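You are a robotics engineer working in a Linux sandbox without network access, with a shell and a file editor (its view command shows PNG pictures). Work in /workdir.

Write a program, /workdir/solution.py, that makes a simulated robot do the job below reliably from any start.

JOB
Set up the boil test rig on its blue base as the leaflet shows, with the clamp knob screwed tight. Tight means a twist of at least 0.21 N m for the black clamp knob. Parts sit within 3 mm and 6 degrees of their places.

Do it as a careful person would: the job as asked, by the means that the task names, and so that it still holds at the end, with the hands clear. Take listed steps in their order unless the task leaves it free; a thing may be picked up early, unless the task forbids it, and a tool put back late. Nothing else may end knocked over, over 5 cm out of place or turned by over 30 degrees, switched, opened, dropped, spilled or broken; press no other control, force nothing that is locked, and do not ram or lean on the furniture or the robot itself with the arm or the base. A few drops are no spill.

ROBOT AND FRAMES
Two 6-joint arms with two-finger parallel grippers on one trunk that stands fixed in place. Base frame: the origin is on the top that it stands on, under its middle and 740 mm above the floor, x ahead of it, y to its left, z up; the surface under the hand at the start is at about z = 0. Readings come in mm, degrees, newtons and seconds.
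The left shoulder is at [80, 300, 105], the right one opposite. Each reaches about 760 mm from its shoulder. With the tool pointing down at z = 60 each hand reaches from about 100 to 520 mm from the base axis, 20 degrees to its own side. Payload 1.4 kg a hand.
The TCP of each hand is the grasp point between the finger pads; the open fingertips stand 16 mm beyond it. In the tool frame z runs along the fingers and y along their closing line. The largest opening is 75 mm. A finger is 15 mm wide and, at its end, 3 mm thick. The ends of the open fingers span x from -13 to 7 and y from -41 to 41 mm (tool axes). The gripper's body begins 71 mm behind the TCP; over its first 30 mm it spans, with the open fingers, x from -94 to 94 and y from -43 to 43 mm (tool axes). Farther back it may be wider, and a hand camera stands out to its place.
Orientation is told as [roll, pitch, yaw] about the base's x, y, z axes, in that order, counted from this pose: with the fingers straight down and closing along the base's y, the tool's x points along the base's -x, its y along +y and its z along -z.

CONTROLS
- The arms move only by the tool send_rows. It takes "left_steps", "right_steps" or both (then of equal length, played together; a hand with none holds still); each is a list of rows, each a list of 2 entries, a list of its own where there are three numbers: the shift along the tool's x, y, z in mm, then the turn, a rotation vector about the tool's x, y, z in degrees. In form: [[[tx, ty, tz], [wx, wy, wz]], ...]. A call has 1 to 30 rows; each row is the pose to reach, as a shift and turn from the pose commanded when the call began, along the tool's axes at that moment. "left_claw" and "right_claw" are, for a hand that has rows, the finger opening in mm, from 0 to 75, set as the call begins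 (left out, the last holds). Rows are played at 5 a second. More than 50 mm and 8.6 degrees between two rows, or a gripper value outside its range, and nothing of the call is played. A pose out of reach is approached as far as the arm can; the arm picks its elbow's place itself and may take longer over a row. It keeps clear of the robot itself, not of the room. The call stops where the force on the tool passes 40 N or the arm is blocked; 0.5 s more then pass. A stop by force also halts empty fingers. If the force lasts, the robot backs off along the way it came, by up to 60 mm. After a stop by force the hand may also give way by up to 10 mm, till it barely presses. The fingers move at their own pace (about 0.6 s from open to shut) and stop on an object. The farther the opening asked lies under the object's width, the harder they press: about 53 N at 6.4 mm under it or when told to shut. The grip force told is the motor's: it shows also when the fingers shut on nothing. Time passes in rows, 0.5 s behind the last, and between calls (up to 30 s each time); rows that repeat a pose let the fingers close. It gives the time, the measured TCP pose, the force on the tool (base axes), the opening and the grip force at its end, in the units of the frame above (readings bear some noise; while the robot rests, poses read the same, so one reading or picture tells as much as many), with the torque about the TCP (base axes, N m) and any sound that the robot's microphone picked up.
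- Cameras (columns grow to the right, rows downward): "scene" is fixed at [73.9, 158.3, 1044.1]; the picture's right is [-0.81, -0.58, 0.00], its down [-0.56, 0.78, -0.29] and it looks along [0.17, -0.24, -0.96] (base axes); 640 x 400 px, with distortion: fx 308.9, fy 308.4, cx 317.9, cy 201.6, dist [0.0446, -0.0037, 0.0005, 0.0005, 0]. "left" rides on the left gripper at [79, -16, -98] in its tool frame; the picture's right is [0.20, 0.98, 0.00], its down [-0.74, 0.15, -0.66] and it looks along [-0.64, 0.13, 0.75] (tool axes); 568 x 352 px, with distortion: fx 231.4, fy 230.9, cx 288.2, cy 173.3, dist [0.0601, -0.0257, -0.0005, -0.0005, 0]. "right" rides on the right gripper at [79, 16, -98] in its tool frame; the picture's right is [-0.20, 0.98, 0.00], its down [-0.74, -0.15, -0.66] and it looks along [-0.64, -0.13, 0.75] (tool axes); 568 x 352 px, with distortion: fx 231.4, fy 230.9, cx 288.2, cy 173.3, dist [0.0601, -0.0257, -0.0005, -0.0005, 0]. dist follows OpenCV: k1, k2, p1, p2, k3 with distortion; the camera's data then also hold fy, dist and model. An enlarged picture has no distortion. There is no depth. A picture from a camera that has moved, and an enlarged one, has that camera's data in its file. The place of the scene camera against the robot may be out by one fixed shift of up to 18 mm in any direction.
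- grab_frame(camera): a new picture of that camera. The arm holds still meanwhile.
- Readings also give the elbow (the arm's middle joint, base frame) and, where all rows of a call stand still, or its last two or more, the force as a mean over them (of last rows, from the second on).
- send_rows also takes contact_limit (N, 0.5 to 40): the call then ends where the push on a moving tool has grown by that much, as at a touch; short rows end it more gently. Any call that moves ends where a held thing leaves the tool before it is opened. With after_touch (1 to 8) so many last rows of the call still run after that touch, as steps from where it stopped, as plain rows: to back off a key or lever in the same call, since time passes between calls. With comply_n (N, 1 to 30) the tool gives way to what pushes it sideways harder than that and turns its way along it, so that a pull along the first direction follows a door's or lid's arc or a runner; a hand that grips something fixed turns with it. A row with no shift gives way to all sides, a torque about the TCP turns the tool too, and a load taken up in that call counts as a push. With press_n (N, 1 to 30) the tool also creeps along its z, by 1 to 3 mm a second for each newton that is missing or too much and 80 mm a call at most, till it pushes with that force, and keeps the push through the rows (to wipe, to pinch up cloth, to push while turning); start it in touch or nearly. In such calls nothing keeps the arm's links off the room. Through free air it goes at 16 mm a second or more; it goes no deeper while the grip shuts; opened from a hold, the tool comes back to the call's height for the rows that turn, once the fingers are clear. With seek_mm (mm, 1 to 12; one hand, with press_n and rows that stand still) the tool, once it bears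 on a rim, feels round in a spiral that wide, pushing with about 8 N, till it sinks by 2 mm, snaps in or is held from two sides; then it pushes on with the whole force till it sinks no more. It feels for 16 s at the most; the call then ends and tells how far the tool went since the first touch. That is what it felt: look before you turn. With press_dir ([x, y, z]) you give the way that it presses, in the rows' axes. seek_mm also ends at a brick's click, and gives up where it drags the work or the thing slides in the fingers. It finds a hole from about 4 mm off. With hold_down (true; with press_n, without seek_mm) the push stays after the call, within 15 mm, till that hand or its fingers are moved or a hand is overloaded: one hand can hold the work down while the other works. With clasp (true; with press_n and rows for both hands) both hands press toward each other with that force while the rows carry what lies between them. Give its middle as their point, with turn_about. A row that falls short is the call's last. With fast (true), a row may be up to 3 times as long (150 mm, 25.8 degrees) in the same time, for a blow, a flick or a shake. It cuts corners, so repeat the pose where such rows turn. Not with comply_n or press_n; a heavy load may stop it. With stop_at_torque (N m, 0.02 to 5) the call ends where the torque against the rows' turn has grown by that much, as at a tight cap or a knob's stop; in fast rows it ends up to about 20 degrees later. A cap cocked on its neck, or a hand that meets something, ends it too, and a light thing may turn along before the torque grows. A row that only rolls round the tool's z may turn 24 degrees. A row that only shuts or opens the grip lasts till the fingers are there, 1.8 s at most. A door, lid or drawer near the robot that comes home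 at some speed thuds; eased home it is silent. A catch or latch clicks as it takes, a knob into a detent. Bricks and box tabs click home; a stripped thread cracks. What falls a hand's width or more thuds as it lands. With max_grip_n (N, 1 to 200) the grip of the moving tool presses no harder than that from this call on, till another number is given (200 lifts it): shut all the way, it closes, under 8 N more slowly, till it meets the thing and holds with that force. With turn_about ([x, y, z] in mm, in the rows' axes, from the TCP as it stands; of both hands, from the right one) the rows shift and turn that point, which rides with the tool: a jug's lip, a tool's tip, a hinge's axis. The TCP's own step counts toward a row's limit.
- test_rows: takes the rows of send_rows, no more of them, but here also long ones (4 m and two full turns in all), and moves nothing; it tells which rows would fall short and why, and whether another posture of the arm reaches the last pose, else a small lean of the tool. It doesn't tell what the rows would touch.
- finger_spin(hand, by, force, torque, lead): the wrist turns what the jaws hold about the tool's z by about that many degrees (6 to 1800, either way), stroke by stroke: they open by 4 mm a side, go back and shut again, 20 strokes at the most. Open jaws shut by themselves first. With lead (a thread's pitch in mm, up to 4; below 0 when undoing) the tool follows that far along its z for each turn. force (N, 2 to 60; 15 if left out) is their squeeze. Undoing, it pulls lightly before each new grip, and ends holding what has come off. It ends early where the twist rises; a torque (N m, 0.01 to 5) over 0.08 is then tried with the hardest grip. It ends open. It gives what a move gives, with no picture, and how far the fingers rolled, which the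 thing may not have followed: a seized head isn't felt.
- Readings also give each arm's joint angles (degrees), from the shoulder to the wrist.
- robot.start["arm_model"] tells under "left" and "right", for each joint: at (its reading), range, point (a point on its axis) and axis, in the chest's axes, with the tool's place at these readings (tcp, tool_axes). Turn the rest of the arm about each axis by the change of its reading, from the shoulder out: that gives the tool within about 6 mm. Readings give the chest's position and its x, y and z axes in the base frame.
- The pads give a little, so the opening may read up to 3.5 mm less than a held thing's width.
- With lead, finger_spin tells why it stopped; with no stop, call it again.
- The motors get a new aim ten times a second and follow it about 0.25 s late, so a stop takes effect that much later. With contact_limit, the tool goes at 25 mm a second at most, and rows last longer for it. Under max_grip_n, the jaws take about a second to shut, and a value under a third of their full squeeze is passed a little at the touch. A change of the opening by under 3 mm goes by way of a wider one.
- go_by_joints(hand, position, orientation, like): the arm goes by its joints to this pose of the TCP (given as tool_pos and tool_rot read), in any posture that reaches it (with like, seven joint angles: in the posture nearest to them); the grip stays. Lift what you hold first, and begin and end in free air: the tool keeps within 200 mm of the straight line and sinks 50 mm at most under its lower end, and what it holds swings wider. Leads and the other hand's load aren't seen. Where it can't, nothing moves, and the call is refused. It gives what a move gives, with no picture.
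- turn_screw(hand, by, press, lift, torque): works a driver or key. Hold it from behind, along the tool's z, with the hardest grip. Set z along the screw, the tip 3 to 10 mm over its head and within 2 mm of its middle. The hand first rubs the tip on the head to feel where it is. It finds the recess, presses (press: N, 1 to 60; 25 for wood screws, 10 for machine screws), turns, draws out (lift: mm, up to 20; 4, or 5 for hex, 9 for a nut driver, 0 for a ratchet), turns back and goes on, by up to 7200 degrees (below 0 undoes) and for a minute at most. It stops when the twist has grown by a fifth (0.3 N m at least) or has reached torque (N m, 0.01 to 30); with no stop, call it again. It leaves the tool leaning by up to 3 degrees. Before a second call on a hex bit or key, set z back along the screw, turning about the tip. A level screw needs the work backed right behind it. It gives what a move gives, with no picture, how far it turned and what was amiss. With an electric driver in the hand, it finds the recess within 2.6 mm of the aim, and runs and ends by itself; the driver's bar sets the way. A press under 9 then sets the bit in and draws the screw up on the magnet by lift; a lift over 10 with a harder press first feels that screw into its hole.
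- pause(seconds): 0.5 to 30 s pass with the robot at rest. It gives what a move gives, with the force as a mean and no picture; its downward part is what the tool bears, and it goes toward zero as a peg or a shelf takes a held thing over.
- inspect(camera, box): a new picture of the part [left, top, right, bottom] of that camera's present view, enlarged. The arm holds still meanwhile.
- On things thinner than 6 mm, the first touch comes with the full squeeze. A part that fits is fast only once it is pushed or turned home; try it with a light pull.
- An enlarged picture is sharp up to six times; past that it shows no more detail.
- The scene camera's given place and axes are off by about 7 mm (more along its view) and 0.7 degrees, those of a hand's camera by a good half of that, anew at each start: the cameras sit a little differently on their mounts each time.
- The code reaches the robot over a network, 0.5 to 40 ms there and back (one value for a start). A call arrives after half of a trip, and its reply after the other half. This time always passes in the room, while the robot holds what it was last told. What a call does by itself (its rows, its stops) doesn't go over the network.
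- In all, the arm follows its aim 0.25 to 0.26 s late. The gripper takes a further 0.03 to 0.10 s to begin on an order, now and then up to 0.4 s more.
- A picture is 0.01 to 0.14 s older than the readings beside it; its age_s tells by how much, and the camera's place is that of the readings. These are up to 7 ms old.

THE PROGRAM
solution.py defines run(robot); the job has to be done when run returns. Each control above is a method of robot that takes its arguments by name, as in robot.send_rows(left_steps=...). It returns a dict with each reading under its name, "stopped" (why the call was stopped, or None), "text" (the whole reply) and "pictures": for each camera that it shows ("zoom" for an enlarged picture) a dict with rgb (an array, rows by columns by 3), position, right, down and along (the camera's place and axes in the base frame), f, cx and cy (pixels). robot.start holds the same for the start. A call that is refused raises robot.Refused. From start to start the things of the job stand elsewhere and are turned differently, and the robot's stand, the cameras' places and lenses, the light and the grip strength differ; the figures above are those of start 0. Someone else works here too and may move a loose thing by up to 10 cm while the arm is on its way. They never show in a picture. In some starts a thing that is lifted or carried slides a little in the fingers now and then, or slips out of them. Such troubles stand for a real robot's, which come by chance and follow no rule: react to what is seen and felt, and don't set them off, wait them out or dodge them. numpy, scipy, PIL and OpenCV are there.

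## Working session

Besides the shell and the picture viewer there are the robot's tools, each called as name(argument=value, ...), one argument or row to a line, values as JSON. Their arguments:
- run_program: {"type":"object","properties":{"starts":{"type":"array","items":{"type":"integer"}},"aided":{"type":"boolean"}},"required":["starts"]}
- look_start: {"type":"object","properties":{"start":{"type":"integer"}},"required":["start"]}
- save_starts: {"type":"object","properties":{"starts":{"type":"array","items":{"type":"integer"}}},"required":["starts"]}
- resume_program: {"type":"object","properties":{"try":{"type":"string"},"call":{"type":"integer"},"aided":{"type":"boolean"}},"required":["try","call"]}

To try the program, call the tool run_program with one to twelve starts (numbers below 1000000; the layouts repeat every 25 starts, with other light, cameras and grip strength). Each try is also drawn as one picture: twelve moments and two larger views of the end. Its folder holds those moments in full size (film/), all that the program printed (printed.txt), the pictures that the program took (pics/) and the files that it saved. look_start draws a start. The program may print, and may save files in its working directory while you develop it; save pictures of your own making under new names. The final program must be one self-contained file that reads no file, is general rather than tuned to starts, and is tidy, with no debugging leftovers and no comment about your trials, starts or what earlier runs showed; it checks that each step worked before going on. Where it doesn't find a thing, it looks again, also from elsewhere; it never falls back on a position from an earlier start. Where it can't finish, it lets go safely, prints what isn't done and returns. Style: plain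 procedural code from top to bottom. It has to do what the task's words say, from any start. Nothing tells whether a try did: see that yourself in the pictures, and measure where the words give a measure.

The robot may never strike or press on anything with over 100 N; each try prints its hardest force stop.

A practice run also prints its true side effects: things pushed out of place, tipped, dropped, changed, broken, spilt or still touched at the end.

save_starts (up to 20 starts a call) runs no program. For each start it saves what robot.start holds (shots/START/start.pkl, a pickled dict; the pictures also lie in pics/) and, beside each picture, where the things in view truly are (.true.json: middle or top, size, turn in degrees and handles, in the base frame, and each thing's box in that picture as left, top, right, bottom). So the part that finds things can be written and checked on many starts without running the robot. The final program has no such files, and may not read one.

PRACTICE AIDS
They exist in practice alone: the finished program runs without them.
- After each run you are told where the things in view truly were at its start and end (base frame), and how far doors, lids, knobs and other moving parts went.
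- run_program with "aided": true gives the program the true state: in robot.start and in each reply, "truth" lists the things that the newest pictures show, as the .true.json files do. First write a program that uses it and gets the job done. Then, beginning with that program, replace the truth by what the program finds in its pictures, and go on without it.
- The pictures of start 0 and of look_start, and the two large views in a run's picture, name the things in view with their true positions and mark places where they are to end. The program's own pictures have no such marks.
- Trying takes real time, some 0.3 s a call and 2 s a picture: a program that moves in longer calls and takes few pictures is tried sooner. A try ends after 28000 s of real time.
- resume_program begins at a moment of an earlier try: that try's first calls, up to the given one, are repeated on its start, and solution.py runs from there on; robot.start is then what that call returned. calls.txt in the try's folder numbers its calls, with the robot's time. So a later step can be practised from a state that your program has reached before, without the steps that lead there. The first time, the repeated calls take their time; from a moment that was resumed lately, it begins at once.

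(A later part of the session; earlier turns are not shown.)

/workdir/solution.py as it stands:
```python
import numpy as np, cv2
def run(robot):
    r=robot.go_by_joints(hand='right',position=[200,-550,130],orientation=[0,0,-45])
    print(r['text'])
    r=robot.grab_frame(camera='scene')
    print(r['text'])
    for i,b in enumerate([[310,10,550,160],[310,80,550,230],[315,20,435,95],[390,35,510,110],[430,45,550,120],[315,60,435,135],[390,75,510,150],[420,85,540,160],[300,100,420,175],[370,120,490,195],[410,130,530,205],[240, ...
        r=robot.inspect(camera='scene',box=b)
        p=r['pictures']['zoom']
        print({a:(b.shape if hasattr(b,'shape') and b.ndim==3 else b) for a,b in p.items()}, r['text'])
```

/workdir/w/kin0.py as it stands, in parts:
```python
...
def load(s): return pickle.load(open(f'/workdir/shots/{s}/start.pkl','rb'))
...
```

View /workdir/w/a.png

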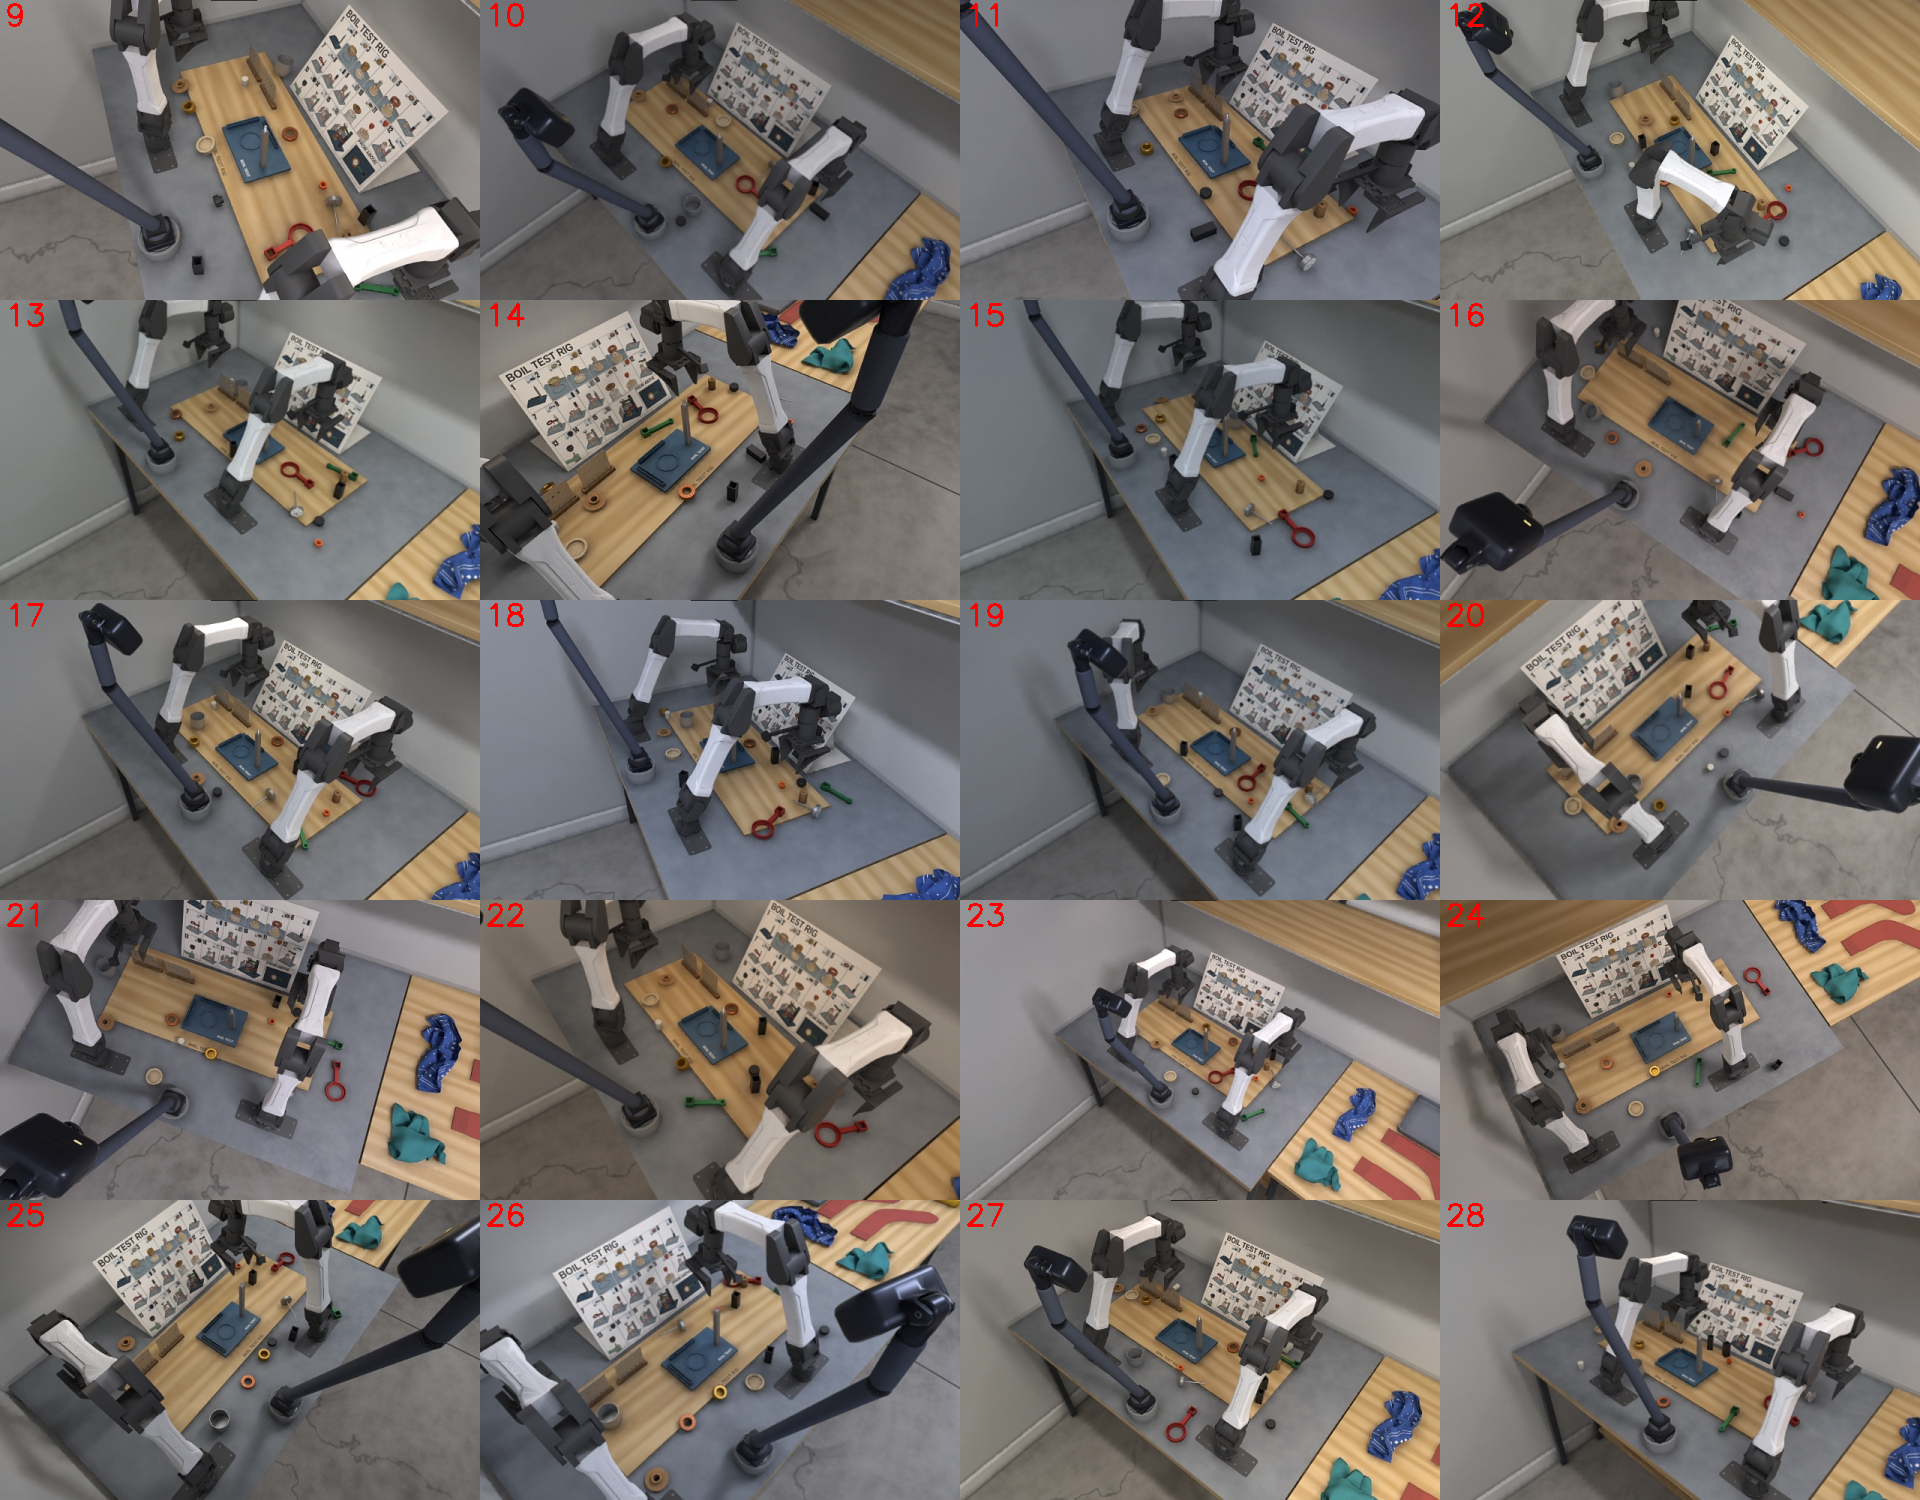

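```bash
mkdir -p /workdir/src /workdir/exp; cd /workdir; cat > src/a_kin.py <<'E'
import math

import cv2
import numpy as np
from scipy.spatial.transform import Rotation

# ---------------------------------------------------------------- poses
# A pose is a 4 x 4 matrix in millimetres; angles are in degrees.

X, Y, Z = np.eye(3)
HANDS = ("left", "right")


def unit(v):
    v = np.asarray(v, float)
    return v / np.maximum(np.linalg.norm(v, axis=-1, keepdims=True), 1e-12)


def norm(v):
    return float(np.linalg.norm(v))


def turn(rotvec):
    return cv2.Rodrigues(np.radians(np.asarray(rotvec, float)))[0]


def rotvec_of(R):
    return Rotation.from_matrix(R).as_rotvec(degrees=True)


def pose(p=(0, 0, 0), R=None):
    T = np.eye(4)
    T[:3, 3] = p
    if R is not None:
        T[:3, :3] = R
    return T


def inverse(T):
    return pose(-T[:3, :3].T @ T[:3, 3], T[:3, :3].T)


def apply(T, points):
    return np.asarray(points, float) @ T[:3, :3].T + T[:3, 3]


def shifted(T, shift):
    return pose(T[:3, 3] + shift, T[:3, :3])


def turned(T, rotvec, about):
    R = turn(rotvec)
    return pose(about + R @ (T[:3, 3] - about), R @ T[:3, :3])


def angle_between(a, b):
    return math.degrees(math.acos(np.clip(unit(a) @ unit(b), -1, 1)))


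def wrap(angle, period=360.0):
    return (angle + period / 2) % period - period / 2


def heading(angle):
    return np.array([math.cos(math.radians(angle)), math.sin(math.radians(angle)), 0.0])


def bearing(v):
    return math.degrees(math.atan2(v[1], v[0]))


def between(A, B, s):
    return pose(A[:3, 3] + s * (B[:3, 3] - A[:3, 3]), turn(s * rotvec_of(B[:3, :3] @ A[:3, :3].T)) @ A[:3, :3])


def gap(A, B):
    return norm(A[:3, 3] - B[:3, 3]), norm(rotvec_of(A[:3, :3] @ B[:3, :3].T))


TOOL_DOWN = np.diag([-1.0, 1.0, -1.0])


def tool_axes(yaw, lean):
    """Fingers closing level, leaning from straight down toward the heading yaw."""
    return turn(Z * yaw) @ turn(-Y * lean) @ TOOL_DOWN


# ---------------------------------------------------------------- arm kinematics
# Joint values here: swing, shoulder, elbow, wrist pitch, wrist yaw, roll, the same way round for both arms.

FOOT = {"left": np.array([60.0, 300.0, 0.0]), "right": np.array([60.0, -300.0, 0.0])}
MIRROR = {"left": -1.0, "right": 1.0}
SHOULDER = np.array([20.0, 0.0, 105.0])
UPPER_ARM = np.array([0.0, 0.0, 264.0])
FOREARM = np.array([245.0, 0.0, 60.0])
WRIST = np.array([74.0, 0.0, 0.0])
FLANGE_TO_TOOL = pose([166.3, 0.0, -44.0], np.array([[0.0, 0, 1], [0, 1, 0], [-1, 0, 0]]))
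JOINT_AXES = np.array([Z, Y, Y, Y, -Z, X])
JOINT_STEPS = np.array([0 * X, SHOULDER, UPPER_ARM, FOREARM, WRIST, 0 * X])
LOWEST = np.array([-148.0, -88, -88, -88, -88, -118])
HIGHEST = np.array([148.0, 118, 85, 88, 88, 118])


def joints_of(hand, reading):
    a = reading[hand + "_joint angles"]
    m = MIRROR[hand]
    return np.array([m * a[0], a[1], a[3] - 90, a[4], m * (a[5] - 90), m * a[6]])


def joints_as_read(hand, q):
    m = MIRROR[hand]
    return [float(v) for v in (m * q[0], q[1], 0.0, q[2] + 90, q[3], m * q[4] + 90, m * q[5])]


def chain(hand, q):
    """The frames of the six links and of the tool."""
    T = pose(FOOT[hand])
    frames = []
    for step, axis, angle in zip(JOINT_STEPS, JOINT_AXES, q):
        T = T @ pose(step, turn(axis * angle))
        frames.append(T)
    return frames + [T @ FLANGE_TO_TOOL]


def solve_joints(hand, T):
    """The joint values for tool poses (... x 4 x 4), and how many degrees they keep from their limits."""
    x, z = T[..., :3, 0], T[..., :3, 2]
    w = T[..., :3, 3] - 166.3 * z - 44.0 * x - FOOT[hand]
    swing = np.arctan2(w[..., 1], w[..., 0])
    c, s = np.cos(swing), np.sin(swing)
    z_out, z_side = c * z[..., 0] + s * z[..., 1], c * z[..., 1] - s * z[..., 0]
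    x_out = c * x[..., 0] + s * x[..., 1]
    y_out = c * T[..., 0, 1] + s * T[..., 1, 1]
    pitch = np.arctan2(-z[..., 2], z_out)
    yaw = -np.arcsin(np.clip(z_side, -1, 1))
    sp, cp = np.sin(pitch), np.cos(pitch)
    roll = np.arctan2(sp * y_out + cp * T[..., 2, 1], -(sp * x_out + cp * x[..., 2]))
    out = np.hypot(w[..., 0], w[..., 1]) - SHOULDER[0] - WRIST[0] * cp
    up = w[..., 2] - SHOULDER[2] + WRIST[0] * sp
    a, b, d = norm(UPPER_ARM), norm(FOREARM), np.hypot(out, up)
    shoulder = np.arctan2(out, up) - np.arccos(np.clip((a * a + d * d - b * b) / (2 * a * d), -1, 1))
    elbow = np.arccos(np.clip((d * d - a * a - b * b) / (2 * a * b), -1, 1)) - math.atan2(FOREARM[0], FOREARM[2])
    q = np.degrees(np.stack([swing, shoulder, elbow, pitch - shoulder - elbow, yaw, roll], -1))
    room = np.minimum(q - LOWEST, HIGHEST - q).min(-1)
    return q, np.minimum(room, (a + b - 6 - d) / 2)


def tool_reading(hand, reading):
    R = Rotation.from_euler("xyz", reading[hand + "_tool_rot"], degrees=True).as_matrix()
    return pose(reading[hand + "_tool_pos"], R @ TOOL_DOWN)
E
cat > w/t1.py <<'E'
import sys; sys.path.insert(0,'/workdir/src')
from a_kin import *
import pickle
np.set_printoptions(precision=2,suppress=True,linewidth=160)
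for s in (0,9,12,19):
    d=pickle.load(open(f'/workdir/shots/{s}/start.pkl','rb'))
    for h in HANDS:
        q=joints_of(h,d); T=chain(h,q)[-1]; Tr=tool_reading(h,d)
        p=d['pictures'][h]; C=pose(p['position'],np.array([p['right'],p['down'],p['along']]).T)
        print(s,h,q,gap(T,Tr),solve_joints(h,T)); 
        if s<10: print((inverse(Tr)@C)[:3].round(4).tolist())
for i in range(5):
    q=np.random.uniform([-90,-30,-40,-60,-70,-110],[90,60,60,80,70,110]); print(q,solve_joints('left',chain('left',q)[-1])[0]-q)
for lean in (0,10,15,20,30,45,60,75,90):
    out=[]
    for r in range(100,700,50):
        zs=[z for z in range(0,500,5) if solve_joints('right',pose([60+r,-300,z],tool_axes(0,lean)))[1]>1]
        out.append('%d:%s'%(r,(f'{min(zs)}-{max(zs)}' if zs else '-')))
    print(lean,' '.join(out))
E
python3 w/t1.py
```

```text
0 left [ -0.2  24.8 -16.1  80.8   0.4  -0.8] (0.39360674253714345, 0.008940284599420232) (array([ -0.2,  24.8, -16.1,  80.8,   0.4,  -0.8]), np.float64(7.199999999999974))
[[0.2032, -0.7382, -0.6432, 79.018], [0.9791, 0.1535, 0.1333, -16.3468], [0.0004, -0.6568, 0.7541, -97.6815]]
0 right [  0.2  24.8 -16.3  81.6  -0.5   0.7] (0.5141402809650308, 0.09892929117536853) (array([  0.2,  24.8, -16.3,  81.6,  -0.5,   0.7]), np.float64(6.3999999999999915))
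[[-0.2023, -0.7388, -0.643, 78.317], [0.9793, -0.1533, -0.1321, 16.8113], [-0.0009, -0.6563, 0.7545, -99.1485]]
9 left [53.5  2.6 10.2 77.7 -0.4 52.8] (0.3878548427470318, 0.060217891328852656) (array([53.5,  2.6, 10.2, 77.7, -0.4, 52.8]), np.float64(10.299999999999997))
[[0.2025, -0.739, -0.6425, 78.0364], [0.9792, 0.1528, 0.1331, -16.7311], [-0.0003, -0.6562, 0.7547, -97.7591]]
9 right [  0.2  24.9 -17.2  82.   -0.5   0.8] (0.35480393446575226, 0.10028956796187644) (array([  0.2,  24.9, -17.2,  82. ,  -0.5,   0.8]), np.float64(6.0))
[[-0.2034, -0.7386, -0.6428, 79.2161], [0.9791, -0.1538, -0.1332, 16.1735], [-0.0004, -0.6565, 0.7543, -99.4788]]
12 left [ -0.3  24.7 -16.9  81.8   0.4  -0.7] (0.5192043947773434, 0.10027255745635909) (array([ -0.3,  24.7, -16.9,  81.8,   0.4,  -0.7]), np.float64(6.200000000000003))
12 right [-59.    1.3  12.   77.2   0.3 -58.4] (0.14755925315959775, 0.07089951951171276) (array([-59. ,   1.3,  12. ,  77.2,   0.3, -58.4]), np.float64(10.800000000000011))
19 left [43.3  4.8  8.6 77.1 -0.3 42.8] (0.26428293587955165, 0.035304422921389036) (array([43.3,  4.8,  8.6, 77.1, -0.3, 42.8]), np.float64(10.899999999999991))
19 right [  0.2  24.9 -17.3  82.1  -0.4   0.7] (0.22626538731414325, 0.006108577144647775) (array([  0.2,  24.9, -17.3,  82.1,  -0.4,   0.7]), np.float64(5.9000000000000625))
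[ -31.94   52.74  -29.46   43.63  -50.6  -101.09] [-0.  0. -0.  0.  0.  0.]
[-77.94  55.38 -11.07  74.94  68.91 -84.18] [ 0.  0.  0. -0.  0.  0.]
[ 74.16  19.55 -29.69 -35.74  46.74 100.2 ] [ 0.  0.  0. -0. -0.  0.]
[ 39.02  35.3    9.01  -1.52 -24.95  86.62] [ 0. -0.  0. -0.  0.  0.]
[ 71.23  48.46 -13.56  40.81 -29.16  77.66] [ 0.  0. -0.  0.  0.  0.]
0 100:0-140 150:0-165 200:0-170 250:0-170 300:0-160 350:0-140 400:0-105 450:0-45 500:- 550:- 600:- 650:-
10 100:0-160 150:0-190 200:0-205 250:0-210 300:0-210 350:0-195 400:0-170 450:0-125 500:0-20 550:- 600:- 650:-
15 100:0-175 150:0-205 200:0-225 250:0-230 300:0-230 350:0-220 400:0-195 450:0-160 500:0-75 550:- 600:- 650:-
20 100:0-185 150:0-220 200:0-245 250:0-255 300:0-255 350:0-245 400:0-225 450:0-190 500:0-115 550:0-0 600:- 650:-
30 100:0-215 150:0-260 200:0-285 250:0-300 300:0-300 350:0-295 400:0-280 450:0-245 500:0-190 550:0-110 600:- 650:-
45 100:65-280 150:0-325 200:0-355 250:0-370 300:0-375 350:0-370 400:0-350 450:0-320 500:0-280 550:0-225 600:0-155 650:0-30
60 100:- 150:105-405 200:40-430 250:25-445 300:0-445 350:0-430 400:0-415 450:0-390 500:0-360 550:0-320 600:0-265 650:0-190
75 100:- 150:200-490 200:135-495 250:90-495 300:70-495 350:0-495 400:0-480 450:0-460 500:0-435 550:0-400 600:0-355 650:0-300
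90 100:- 150:- 200:225-495 250:150-495 300:145-495 350:85-495 400:75-495 450:60-495 500:25-495 550:0-475 600:0-435 650:0-385
```

```bash
cd /workdir; cat > exp/common.py <<'E'

import pickle, time, os
np.set_printoptions(precision=2,suppress=True,linewidth=200)
CAM={'left':pose([79,-16.3,-98],Rotation.from_matrix([[0.2032,-0.7382,-0.6432],[0.9791,0.1535,0.1333],[0,-0.6568,0.7541]]).as_matrix()),
     'right':pose([79,16.3,-98],Rotation.from_matrix([[-0.2032,-0.7382,-0.6432],[0.9791,-0.1535,-0.1333],[0,-0.6568,0.7541]]).as_matrix())}
S={'cmd':{},'log':[]}
def begin(robot):
    S['robot']=robot; S['r']=robot.start
    for h in HANDS: S['cmd'][h]=tool_reading(h,robot.start)
def call(name,tag=None,**kw):
    t=time.time(); r=getattr(S['robot'],name)(**kw)
    if 'left_tool_pos' in r: S['r']=r
    e={k:v for k,v in r.items() if k!='pictures'}
    e.update(call=name,kw=kw,tag=tag,real=time.time()-t,state={k:v for k,v in S['r'].items() if k not in('pictures','text','truth')},cmd=dict(S['cmd']))
    e['pictures']={c:{**p,'rgb':cv2.imencode('.png',p['rgb'])[1]} for c,p in r.get('pictures',{}).items()}
    S['log'].append(e)
    return r
def save(): pickle.dump(S['log'],open('log.pkl','wb'))
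def now(h): return tool_reading(h,S['r'])
def rows(h,poses,**kw):
    for i in range(0,len(poses),30):
        Ci=inverse(S['cmd'][h]); ps=poses[i:i+30]
        rs=[[(Ci@P)[:3,3].tolist(),rotvec_of((Ci@P)[:3,:3]).tolist()] for P in ps]
        S['cmd'][h]=ps[-1]
        k=dict(kw); 
        if 'claw' in k: k[h+'_claw']=k.pop('claw')
        r=call('send_rows',**{h+'_steps':rs},**k)
        if r['stopped']: print('STOP',r['stopped']); break
    return r
def line(h,T,step=30,hold=0,**kw):
    A=S['cmd'][h]; d,a=gap(A,T); n=max(1,math.ceil(max(d/step,a/7)))
    return rows(h,[between(A,T,(i+1)/n) for i in range(n)]+[T]*hold,**kw)
def jmove(h,T,**kw):
    qa=solve_joints(h,S['cmd'][h])[0]; qb,m=solve_joints(h,T); assert m>0,(qb,m)
    n=1
    while True:
        P=[chain(h,qa+(qb-qa)*i/n)[-1] for i in range(n+1)]
        g=np.array([gap(P[i],P[i+1]) for i in range(n)])
        if g[:,0].max()<45 and g[:,1].max()<8: break
        n+=1
    return rows(h,P[1:],**kw)
def view_pose(h,eye,at,up_px=-60,near=None):
    best=None
    d=unit(np.array(at,float)-eye); a=unit(np.cross(d,X+.01*Y))
    for roll in range(0,360,5):
        r=turn(d*roll)@a; R=np.array([r,np.cross(d,r),d]).T@turn(X*math.degrees(math.atan(up_px/231)))
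        T=pose(eye,R)@inverse(CAM[h]); q,m=solve_joints(h,T)
        c=min(m,10)-0.03*abs(q[5]-(near or 0))-0.03*abs(q[4])
        if m>2 and (best is None or c>best[0]): best=(c,T)
    return best and best[1]
def zoom(cam,pt,size,tag=None):
    if cam=='scene': p=S['robot'].start['pictures']['scene']; C=pose(p['position'],np.array([p['right'],p['down'],p['along']]).T)
    else: p=S['robot'].start['pictures'][cam]; C=now(cam)@CAM[cam]
    v=apply(inverse(C),pt); u=p['f']*v[:2]/v[2]+[p['cx'],p['cy']]; H,W=p['rgb'].shape[:2]
    h=max(p['f']*size/v[2],H/6); h=min(h,H); w=h*W/H
    l=np.clip(u[0]-w/2,0,W-w); t=np.clip(u[1]-h/2,0,H-h)
    return call('inspect',tag,camera=cam,box=[int(l),int(t),int(l+w),int(t+h)])
E
cat > exp/e1.py <<'E'
def run(robot):
    begin(robot); print(os.getcwd(), os.listdir('.'), os.cpu_count())
    for h in HANDS:
        line(h,shifted(now(h),[-30,0,25]))
    # gripper portraits
    G=pose([330,-130,300],tool_axes(60,45))
    jmove('right',pose([350,-300,250],tool_axes(0,45)))
    jmove('left',pose([350,300,250],tool_axes(0,45)))
    for name,G in [('a',pose([330,-150,280],tool_axes(0,45))),('b',pose([330,-100,280],tool_axes(90,45))),('c',pose([330,-100,330],tool_axes(60,90)))]:
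        jmove('right',G)
        c=apply(G,[0,0,-70])
        for eye in ([250,200,330],[400,170,380]):
            V=view_pose('left',np.array(eye,float),c)
            if V is None: print('no view'); continue
            jmove('left',V); zoom('left',c,260,tag='grip'+name)
        zoom('scene',c,260,tag='grip'+name)
    for w in (75,50,25,0):
        rows('right',[S['cmd']['right']]*5,claw=w); call('grab_frame','w%d'%w,camera='right')
        call('inspect','wz%d'%w,camera='right',box=[190,100,390,224])
        print(w,S['r']['right_grip_width'],S['r']['right_grip_force'])
    rows('right',[S['cmd']['right']]*5,claw=75)
    jmove('left',pose([350,300,250],tool_axes(0,45)))
    h='right'
    T=pose([280,-130,150],tool_axes(40,20)); jmove(h,T)
    for d in (X,Y,Z):
        for st in [1]*6+[-1]*12+[1]*6:
            rows(h,[shifted(S['cmd'][h],d*st)],tag='step')
            print(S['cmd'][h][:3,3]-T[:3,3],now(h)[:3,3]-T[:3,3],rotvec_of(now(h)[:3,:3]@T[:3,:3].T),S['r']['right_wrist_force'])
    print([(e['call'],round(e['real'],2),list(e['pictures'])) for e in S['log'][:50]])
    print(S['log'][-1]['text'])
    save()
E
cat > mk.sh <<'E'
#!/bin/bash
cat "$@" > /workdir/solution.py
E
chmod +x mk.sh; ./mk.sh src/a_kin.py exp/common.py exp/e1.py
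```

```text
(no output)
```

run_program(
  starts=[21],
)

```text
start 21: the program ran to its end; ended at 93 s after 109 calls; force stops 0; side effects: none; picture: runs/006_start21/film.png
truly, at the start (base frame, mm): round heat tile middle [60.0, 99.0, 7.0], turned 31.0 degrees; brass test burner middle [197.0, -53.0, 20.0], turned -78.0 degrees; white wick roll middle [202.0, 57.0, 24.0], turned 124.0 degrees; copper simmer ring middle [265.0, 121.0, 15.0], turned -5.0 degrees; black spacer middle [546.0, -252.0, 12.0], turned 95.0 degrees; black spacer middle [447.0, -201.0, 39.0], turned 179.0 degrees; red pot ring middle [258.0, -478.0, 10.0], turned 15.0 degrees; small test pot middle [360.0, 409.0, 25.0], turned -146.0 degrees; cork lid middle [177.0, 331.0, 14.0], turned 168.0 degrees; orange probe bung middle [379.0, -208.0, 18.0], turned -19.0 degrees; green probe arm middle [379.0, -407.0, 18.0], turned -90.0 degrees; dial thermometer middle [177.0, -314.0, 21.0], turned -27.0 degrees; draft screen middle [425.0, 155.0, 54.0], turned -90.0 degrees; draft screen middle [425.0, 280.0, 54.0], turned -90.0 degrees; black clamp knob middle [441.0, -279.0, 20.0], turned 19.0 degrees; blue rig base middle [314.0, -20.0, 102.0], turned -90.0 degrees
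truly, at the end (base frame, mm): round heat tile middle [60.0, 99.0, 7.0], turned 31.0 degrees; brass test burner middle [197.0, -53.0, 20.0], turned -78.0 degrees; white wick roll middle [202.0, 57.0, 24.0], turned 124.0 degrees; copper simmer ring middle [265.0, 121.0, 15.0], turned -5.0 degrees; black spacer middle [546.0, -252.0, 12.0], turned 95.0 degrees; black spacer middle [447.0, -201.0, 39.0], turned 179.0 degrees; red pot ring middle [258.0, -478.0, 10.0], turned 15.0 degrees; small test pot middle [360.0, 409.0, 25.0], turned -146.0 degrees; cork lid middle [177.0, 331.0, 14.0], turned 168.0 degrees; orange probe bung middle [379.0, -208.0, 18.0], turned -19.0 degrees; green probe arm middle [379.0, -407.0, 18.0], turned -90.0 degrees; draft screen middle [425.0, 155.0, 54.0], turned -90.0 degrees; draft screen middle [425.0, 280.0, 54.0], turned -90.0 degrees; black clamp knob middle [441.0, -279.0, 20.0], turned 19.0 degrees; blue rig base middle [314.0, -20.0, 102.0], turned -90.0 degrees; boil test rig board middle [344.0, -20.0, 25.0], turned -90.0 degrees
.3, 2.1]
[ 0. -0. -5.] [-0.2 -0.6 -4.5] [-0.06  0.21  0.23] [0.2, 0.3, -0.4]
[ 0. -0. -4.] [ 0.  -0.7 -4.3] [-0.06  0.21  0.13] [-0.8, -0.1, -1.5]
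[ 0. -0. -3.] [ 0.  -0.7 -4.2] [-0.06  0.21  0.13] [-1.0, -0.2, -1.1]
[ 0. -0. -2.] [ 1.2  0.2 -2.1] [ 0.13 -0.15  0.1 ] [-1.1, 0.4, -0.7]
[ 0. -0. -1.] [ 0.8  0.5 -1.8] [ 0.13 -0.15  0.2 ] [-1.2, -1.1, -0.9]
[ 0. -0.  0.] [ 0.9  0.9 -0.4] [ 0.19 -0.23  0.3 ] [-0.7, -0.8, -0.7]
[('send_rows', 0.97, []), ('send_rows', 0.92, []), ('send_rows', 1.97, []), ('send_rows', 1.79, []), ('send_rows', 2.07, []), ('send_rows', 3.68, []), ('inspect', 1.81, ['zoom']), ('send_rows', 1.44, []), ('inspect', 1.76, ['zoom']), ('inspect', 1.06, ['zoom']), ('send_rows', 2.5, []), ('send_rows', 2.47, []), ('inspect', 0.82, ['zoom']), ('send_rows', 0.94, []), ('inspect', 0.82, ['zoom']), ('inspect', 0.71, ['zoom']), ('send_rows', 1.33, []), ('send_rows', 1.43, []), ('inspect', 0.72, ['zoom']), ('send_rows', 1.78, []), ('inspect', 0.96, ['zoom']), ('inspect', 0.79, ['zoom']), ('send_rows', 1.15, []), ('grab_frame', 0.9, ['right']), ('inspect', 0.56, ['zoom']), ('send_rows', 1.24, []), ('grab_frame', 1.23, ['right']), ('inspect', 0.54, ['zoom']), ('send_rows', 1.35, []), ('grab_frame', 0.85, ['right']), ('inspect', 0.63, ['zoom']), ('send_rows', 1.6, []), ('grab_frame', 0.91, ['right']), ('inspect', 0.59, ['zoom']), ('send_rows', 1.54, []), ('send_rows', 4.93, []), ('send_rows', 2.73, []), ('send_rows', 1.45, []), ('send_rows', 0.79, []), ('send_rows', 0.79, []), ('send_rows', 0.77, []), ('send_rows', 0.72, []), ('send_rows', 0.73, []), ('send_rows', 0.72, []), ('send_rows', 1.52, []), ('send_rows', 0.75, []), ('send_rows', 0.77, []), ('send_rows', 0.72, []), ('send_rows', 0.76, []), ('send_rows', 0.78, [])]
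time: 92.8
left_tool_pos: [347.9, 298.4, 249.8]
left_tool_rot: [0.3, -44.6, -0.6]
left_wrist_force: [0.2, -0.4, -0.3]
left_torque: [0.01, -0.01, -0.05]
left_grip_width: 75.1
left_grip_force: 0.0
left_joint angles: [0.5, -22.3, 0.0, 102.1, 55.6, 90.3, -0.1]
left_elbow: [-19.7, 301.0, 351.2]
right_tool_pos: [280.9, -129.1, 149.6]
right_tool_rot: [0.0, -20.3, 40.3]
right_wrist_force: [-0.7, -0.8, -0.7]
right_torque: [0.0, -0.02, 0.03]
right_grip_width: 75.0
right_grip_force: 0.0
right_joint angles: [37.6, -7.4, 0.0, 105.8, 61.3, 89.0, -2.5]
right_elbow: [47.4, -308.9, 368.8]
right joints allow a turn about the tool's z of: [130.0, -120.0]
chest position: [0.0, 0.0, 105.2]
chest axes: [[1.0, 0.0, 0.0], [0.0, 1.0, 0.0], [0.0, 0.0, 1.0]]
```

```bash
cd /workdir; D=$(ls -d runs/* | tail -1); ls $D; cat $D/printed.txt
```

```text
calls.txt
film
film.png
log.pkl
pics
printed.txt
solution.py
/workdir/runs/006_start21 ['.link', 'solution.py', 'printed.txt', 'pics'] 2
75 74.9 0.0
50 50.0 0.1
25 25.1 0.1
0 0.0 45.6
[ 1. -0.  0.] [0.2 2.1 0.4] [ 0.34  0.03 -0.4 ] [-1.0, -0.8, -1.5]
[ 2. -0.  0.] [1.1 2.1 0.8] [ 0.34  0.03 -0.4 ] [-2.2, -2.4, -1.7]
[ 3. -0.  0.] [ 1.6  1.7 -0.5] [ 0.14  0.12 -0.43] [-2.5, -0.6, -1.6]
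[ 4. -0.  0.] [ 2.7  1.8 -0.4] [ 0.14  0.12 -0.33] [-1.9, -0.3, -2.1]
[ 5. -0.  0.] [ 3.5  1.3 -0.6] [ 0.08  0.2  -0.33] [-0.3, -0.6, -1.2]
[ 6. -0.  0.] [ 5.   1.3 -0.8] [ 0.01  0.14 -0.47] [-2.3, -0.7, -2.0]
[ 5. -0.  0.] [ 4.9  1.8 -0.3] [ 0.07  0.06 -0.37] [0.9, 0.8, 0.7]
[ 4. -0.  0.] [4.5 2.5 0. ] [ 0.07  0.06 -0.17] [-0.7, 0.0, -0.4]
[ 3. -0.  0.] [4.5 1.8 0.9] [ 0.27 -0.03 -0.23] [0.8, 1.6, 0.4]
[ 2. -0.  0.] [2.9 1.6 1.1] [ 0.2  -0.09 -0.17] [2.0, -0.4, 0.2]
[ 1. -0.  0.] [2.6 1.3 1.2] [ 0.26 -0.17 -0.17] [1.4, 0.9, 0.9]
[ 0. -0.  0.] [ 1.3  0.3 -0.1] [ 0.21  0.04 -0.13] [0.9, 1.8, 1.2]
[-1. -0.  0.] [0.2 0.4 0. ] [ 0.14 -0.02 -0.07] [2.2, 1.3, 1.7]
[-2. -0.  0.] [-0.9  0.4 -0.2] [ 0.14 -0.02  0.13] [1.4, 1.3, 1.2]
[-3. -0.  0.] [-1.8  0.7 -0.2] [ 0.14 -0.02  0.23] [1.6, 1.0, 0.9]
[-4. -0.  0.] [-2.8  0.7 -0.6] [0.14 0.12 0.37] [1.4, 1.6, 1.2]
[-5. -0.  0.] [-3.8  1.2  0.2] [ 0.27 -0.03  0.37] [1.4, 0.7, 1.4]
[-6. -0.  0.] [-4.4  1.  -0.1] [0.21 0.04 0.37] [2.3, 0.7, 0.8]
[-5. -0.  0.] [-4.4  0.9  0. ] [0.21 0.04 0.27] [-0.4, 0.7, -0.1]
[-4. -0.  0.] [-4.1  0.5 -0.3] [0.21 0.04 0.17] [-0.8, -1.0, -0.2]
[-3. -0.  0.] [-3.6  0.2 -0.7] [0.14 0.12 0.07] [-1.3, -1.0, -1.2]
[-2. -0.  0.] [-3.5  0.2 -0.7] [0.14 0.12 0.07] [-1.1, -1.5, -1.5]
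[-1. -0.  0.] [-2.3  0.1 -0.9] [ 0.08  0.2  -0.13] [-2.2, -1.0, -1.6]
[ 0. -0.  0.] [-1.   0.2 -0.5] [ 0.14  0.12 -0.23] [-1.4, -0.5, -0.9]
[0. 1. 0.] [-1.1  0.7 -0.9] [ 0.14  0.12 -0.13] [-1.2, -1.4, -1.0]
[0. 2. 0.] [-1.8  1.4 -1.3] [0.08 0.2  0.07] [-1.2, -1.6, -0.6]
[0. 3. 0.] [-0.9  3.   0. ] [0.14 0.12 0.17] [-1.0, -0.6, -0.3]
[0. 4. 0.] [-0.8  4.2 -0.4] [0.14 0.12 0.37] [-0.9, -2.3, -1.8]
[0. 5. 0.] [-0.4  5.8  0.5] [0.34 0.03 0.4 ] [-1.7, -1.7, -1.2]
[0. 6. 0.] [-0.7  6.1  0.4] [0.34 0.03 0.4 ] [-0.3, -0.6, 0.4]
[0. 5. 0.] [-0.5  5.9  0.5] [0.34 0.03 0.3 ] [-1.6, -1.1, -1.1]
[0. 4. 0.] [-0.4  5.6  0.4] [0.34 0.03 0.3 ] [0.4, -0.6, 0.5]
[0. 3. 0.] [0.  4.6 0.4] [0.34 0.03 0.1 ] [0.3, 0.7, 0.5]
[0. 2. 0.] [ 0.   3.6 -0.2] [0.22 0.18 0.  ] [1.2, 0.4, 1.0]
[0. 1. 0.] [ 0.2  2.5 -0.3] [ 0.22  0.18 -0.3 ] [1.0, 0.1, 0.9]
[ 0. -0.  0.] [-0.1  1.  -0.5] [ 0.22  0.18 -0.4 ] [0.6, 1.3, 0.8]
[ 0. -1.  0.] [ 0.5  0.1 -0.5] [ 0.22  0.18 -0.5 ] [-0.4, 0.6, -0.4]
[ 0. -2.  0.] [ 0.7 -1.1  0.5] [ 0.27 -0.03 -0.53] [2.2, 1.1, 0.9]
[ 0. -3.  0.] [ 0.8 -2.   0.5] [ 0.27 -0.03 -0.63] [0.2, 0.9, 0.6]
[ 0. -4.  0.] [ 0.8 -2.1  0.5] [ 0.27 -0.03 -0.53] [0.8, 1.2, 1.4]
[ 0. -5.  0.] [ 1.4 -4.1  0.4] [ 0.2  -0.09 -0.67] [1.4, 1.3, 0.9]
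[ 0. -6.  0.] [ 1.5 -4.6  0.3] [ 0.2  -0.09 -0.67] [1.1, 2.0, 0.3]
[ 0. -5.  0.] [ 1.4 -4.9  0.1] [ 0.13 -0.15 -0.6 ] [1.6, 1.6, 1.0]
[ 0. -4.  0.] [ 0.5 -3.9  0. ] [ 0.06 -0.08 -0.3 ] [-0.6, -0.1, -0.4]
[ 0. -3.  0.] [ 0.1 -3.4  0. ] [ 0.06 -0.08 -0.2 ] [0.0, 0.5, 0.9]
[ 0. -2.  0.] [-0.1 -2.8 -0.6] [ 0.06 -0.08 -0.  ] [-1.6, -0.7, -1.6]
[ 0. -1.  0.] [-0.4 -1.2 -0.7] [-0.   0.   0.2] [-0.4, -1.7, -0.9]
[ 0. -0.  0.] [-0.3 -1.2 -0.7] [-0.   0.   0.2] [-1.3, -0.5, -1.2]
[ 0. -0.  1.] [ 0.3 -0.3  0.2] [ 0.06 -0.08  0.3 ] [-0.8, -1.0, -1.7]
[ 0. -0.  2.] [0.9 0.6 1.7] [ 0.26 -0.31  0.3 ] [-1.4, -1.2, -1.8]
[ 0. -0.  3.] [1.2 0.5 3.2] [ 0.26 -0.31  0.3 ] [-1.6, -1.1, -1.0]
[ 0. -0.  4.] [0.6 0.7 4. ] [ 0.26 -0.31  0.3 ] [-0.8, -0.9, -1.1]
[ 0. -0.  5.] [1.  0.8 5.5] [ 0.26 -0.31  0.3 ] [-1.1, -1.0, -1.5]
[ 0. -0.  6.] [1.  0.7 6.7] [ 0.26 -0.31  0.3 ] [-1.9, -1.1, -0.8]
[ 0. -0.  5.] [0.8 0.6 6.6] [ 0.19 -0.23  0.3 ] [0.1, -2.3, -0.8]
[ 0. -0.  4.] [-0.5  0.   5.2] [-0.  -0.   0.3] [0.3, 0.1, 0.7]
[ 0. -0.  3.] [-1.1 -0.9  3.4] [-0.13  0.15  0.2 ] [0.7, 1.0, 1.3]
[ 0. -0.  2.] [-1.6 -1.8  1.3] [-0.25  0.44  0.13] [1.2, 0.7, 0.8]
[ 0. -0.  1.] [-1.3 -1.6  1.3] [-0.19  0.37  0.13] [1.1, 1.2, 1.6]
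[ 0. -0.  0.] [-0.9 -1.   1. ] [-0.12  0.29  0.23] [1.6, 0.2, 0.7]
[ 0. -0. -1.] [-1.  -1.2  0. ] [-0.19  0.37  0.13] [0.6, 0.6, 0.9]
[ 0. -0. -2.] [-0.6 -0.7 -0.6] [-0.12  0.29  0.23] [0.6, 0.0, 0.5]
[ 0. -0. -3.] [-1.1 -1.4 -2.7] [-0.19  0.37  0.13] [1.0, 1.0, 1.4]
[ 0. -0. -4.] [-1.2 -1.  -2.7] [-0.19  0.37  0.23] [0.0, -0.2, 0.1]
[ 0. -0. -5.] [-0.9 -1.  -4.3] [-0.19  0.37  0.13] [0.3, 0.0, 0.8]
[ 0. -0. -6.] [-0.5 -0.4 -4.6] [-0.06  0.21  0.23] [0.3, -0.3, 2.1]
[ 0. -0. -5.] [-0.2 -0.6 -4.5] [-0.06  0.21  0.23] [0.2, 0.3, -0.4]
[ 0. -0. -4.] [ 0.  -0.7 -4.3] [-0.06  0.21  0.13] [-0.8, -0.1, -1.5]
[ 0. -0. -3.] [ 0.  -0.7 -4.2] [-0.06  0.21  0.13] [-1.0, -0.2, -1.1]
[ 0. -0. -2.] [ 1.2  0.2 -2.1] [ 0.13 -0.15  0.1 ] [-1.1, 0.4, -0.7]
[ 0. -0. -1.] [ 0.8  0.5 -1.8] [ 0.13 -0.15  0.2 ] [-1.2, -1.1, -0.9]
[ 0. -0.  0.] [ 0.9  0.9 -0.4] [ 0.19 -0.23  0.3 ] [-0.7, -0.8, -0.7]
[('send_rows', 0.97, []), ('send_rows', 0.92, []), ('send_rows', 1.97, []), ('send_rows', 1.79, []), ('send_rows', 2.07, []), ('send_rows', 3.68, []), ('inspect', 1.81, ['zoom']), ('send_rows', 1.44, []), ('inspect', 1.76, ['zoom']), ('inspect', 1.06, ['zoom']), ('send_rows', 2.5, []), ('send_rows', 2.47, []), ('inspect', 0.82, ['zoom']), ('send_rows', 0.94, []), ('inspect', 0.82, ['zoom']), ('inspect', 0.71, ['zoom']), ('send_rows', 1.33, []), ('send_rows', 1.43, []), ('inspect', 0.72, ['zoom']), ('send_rows', 1.78, []), ('inspect', 0.96, ['zoom']), ('inspect', 0.79, ['zoom']), ('send_rows', 1.15, []), ('grab_frame', 0.9, ['right']), ('inspect', 0.56, ['zoom']), ('send_rows', 1.24, []), ('grab_frame', 1.23, ['right']), ('inspect', 0.54, ['zoom']), ('send_rows', 1.35, []), ('grab_frame', 0.85, ['right']), ('inspect', 0.63, ['zoom']), ('send_rows', 1.6, []), ('grab_frame', 0.91, ['right']), ('inspect',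 0.59, ['zoom']), ('send_rows', 1.54, []), ('send_rows', 4.93, []), ('send_rows', 2.73, []), ('send_rows', 1.45, []), ('send_rows', 0.79, []), ('send_rows', 0.79, []), ('send_rows', 0.77, []), ('send_rows', 0.72, []), ('send_rows', 0.73, []), ('send_rows', 0.72, []), ('send_rows', 1.52, []), ('send_rows', 0.75, []), ('send_rows', 0.77, []), ('send_rows', 0.72, []), ('send_rows', 0.76, []), ('send_rows', 0.78, [])]
time: 92.8
left_tool_pos: [347.9, 298.4, 249.8]
left_tool_rot: [0.3, -44.6, -0.6]
left_wrist_force: [0.2, -0.4, -0.3]
left_torque: [0.01, -0.01, -0.05]
left_grip_width: 75.1
left_grip_force: 0.0
left_joint angles: [0.5, -22.3, 0.0, 102.1, 55.6, 90.3, -0.1]
left_elbow: [-19.7, 301.0, 351.2]
right_tool_pos: [280.9, -129.1, 149.6]
right_tool_rot: [0.0, -20.3, 40.3]
right_wrist_force: [-0.7, -0.8, -0.7]
right_torque: [0.0, -0.02, 0.03]
right_grip_width: 75.0
right_grip_force: 0.0
right_joint angles: [37.6, -7.4, 0.0, 105.8, 61.3, 89.0, -2.5]
right_elbow: [47.4, -308.9, 368.8]
right joints allow a turn about the tool's z of: [130.0, -120.0]
chest position: [0.0, 0.0, 105.2]
chest axes: [[1.0, 0.0, 0.0], [0.0, 1.0, 0.0], [0.0, 0.0, 1.0]]
```

```bash
cd /workdir; cat > w/lg.py <<'E'
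import sys; sys.path.insert(0,'/workdir/src')
from a_kin import *
import pickle,glob
np.set_printoptions(precision=2,suppress=True,linewidth=200)
def rd(n): return glob.glob('/workdir/runs/%03d_*'%n)[0]
def load(n):
    L=pickle.load(open(rd(n)+'/log.pkl','rb'))
    return L
def pic(e):
    c,p=list(e['pictures'].items())[0]; p=dict(p); p['rgb']=cv2.imdecode(p['rgb'],1); return p
def sheet(ims,cols,name='/workdir/w/a.png',size=None):
    size=size or (ims[0].shape[1],ims[0].shape[0])
    ims=[cv2.resize(i,size,interpolation=cv2.INTER_AREA) if (i.shape[1],i.shape[0])!=size else i for i in ims]
    while len(ims)%cols: ims.append(np.zeros_like(ims[0]))
    cv2.imwrite(name,np.vstack([np.hstack(ims[i:i+cols]) for i in range(0,len(ims),cols)])[...,::-1])
def gam(im,g=0.6): return (255*(im/255.)**g).astype(np.uint8)
E
cd w; python3 -c "
from lg import *
L=load(6)
sheet([gam(pic(e)['rgb']) for e in L if e['tag'] and e['tag'].startswith('grip')],3)
sheet([gam(pic(e)['rgb']) for e in L if e['tag'] and e['tag'] in ('w75','wz75','w25','wz25','w0','wz0')],2,'b.png',(568,352))
print([(pic(e)['rgb'].shape,pic(e)['f']) for e in L if e['pictures']])
"
```

```text
[((351, 568, 3), 473.3), ((351, 568, 3), 470.0), ((397, 640, 3), 1263.4), ((351, 568, 3), 473.9), ((351, 568, 3), 445.2), ((397, 640, 3), 1284.5), ((351, 568, 3), 482.3), ((351, 568, 3), 472.6), ((397, 640, 3), 1273.0), ((352, 568, 3), 231.4), ((351, 568, 3), 656.3), ((352, 568, 3), 231.4), ((351, 568, 3), 656.3), ((352, 568, 3), 231.4), ((351, 568, 3), 656.3), ((352, 568, 3), 231.4), ((351, 568, 3), 656.3)]
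```

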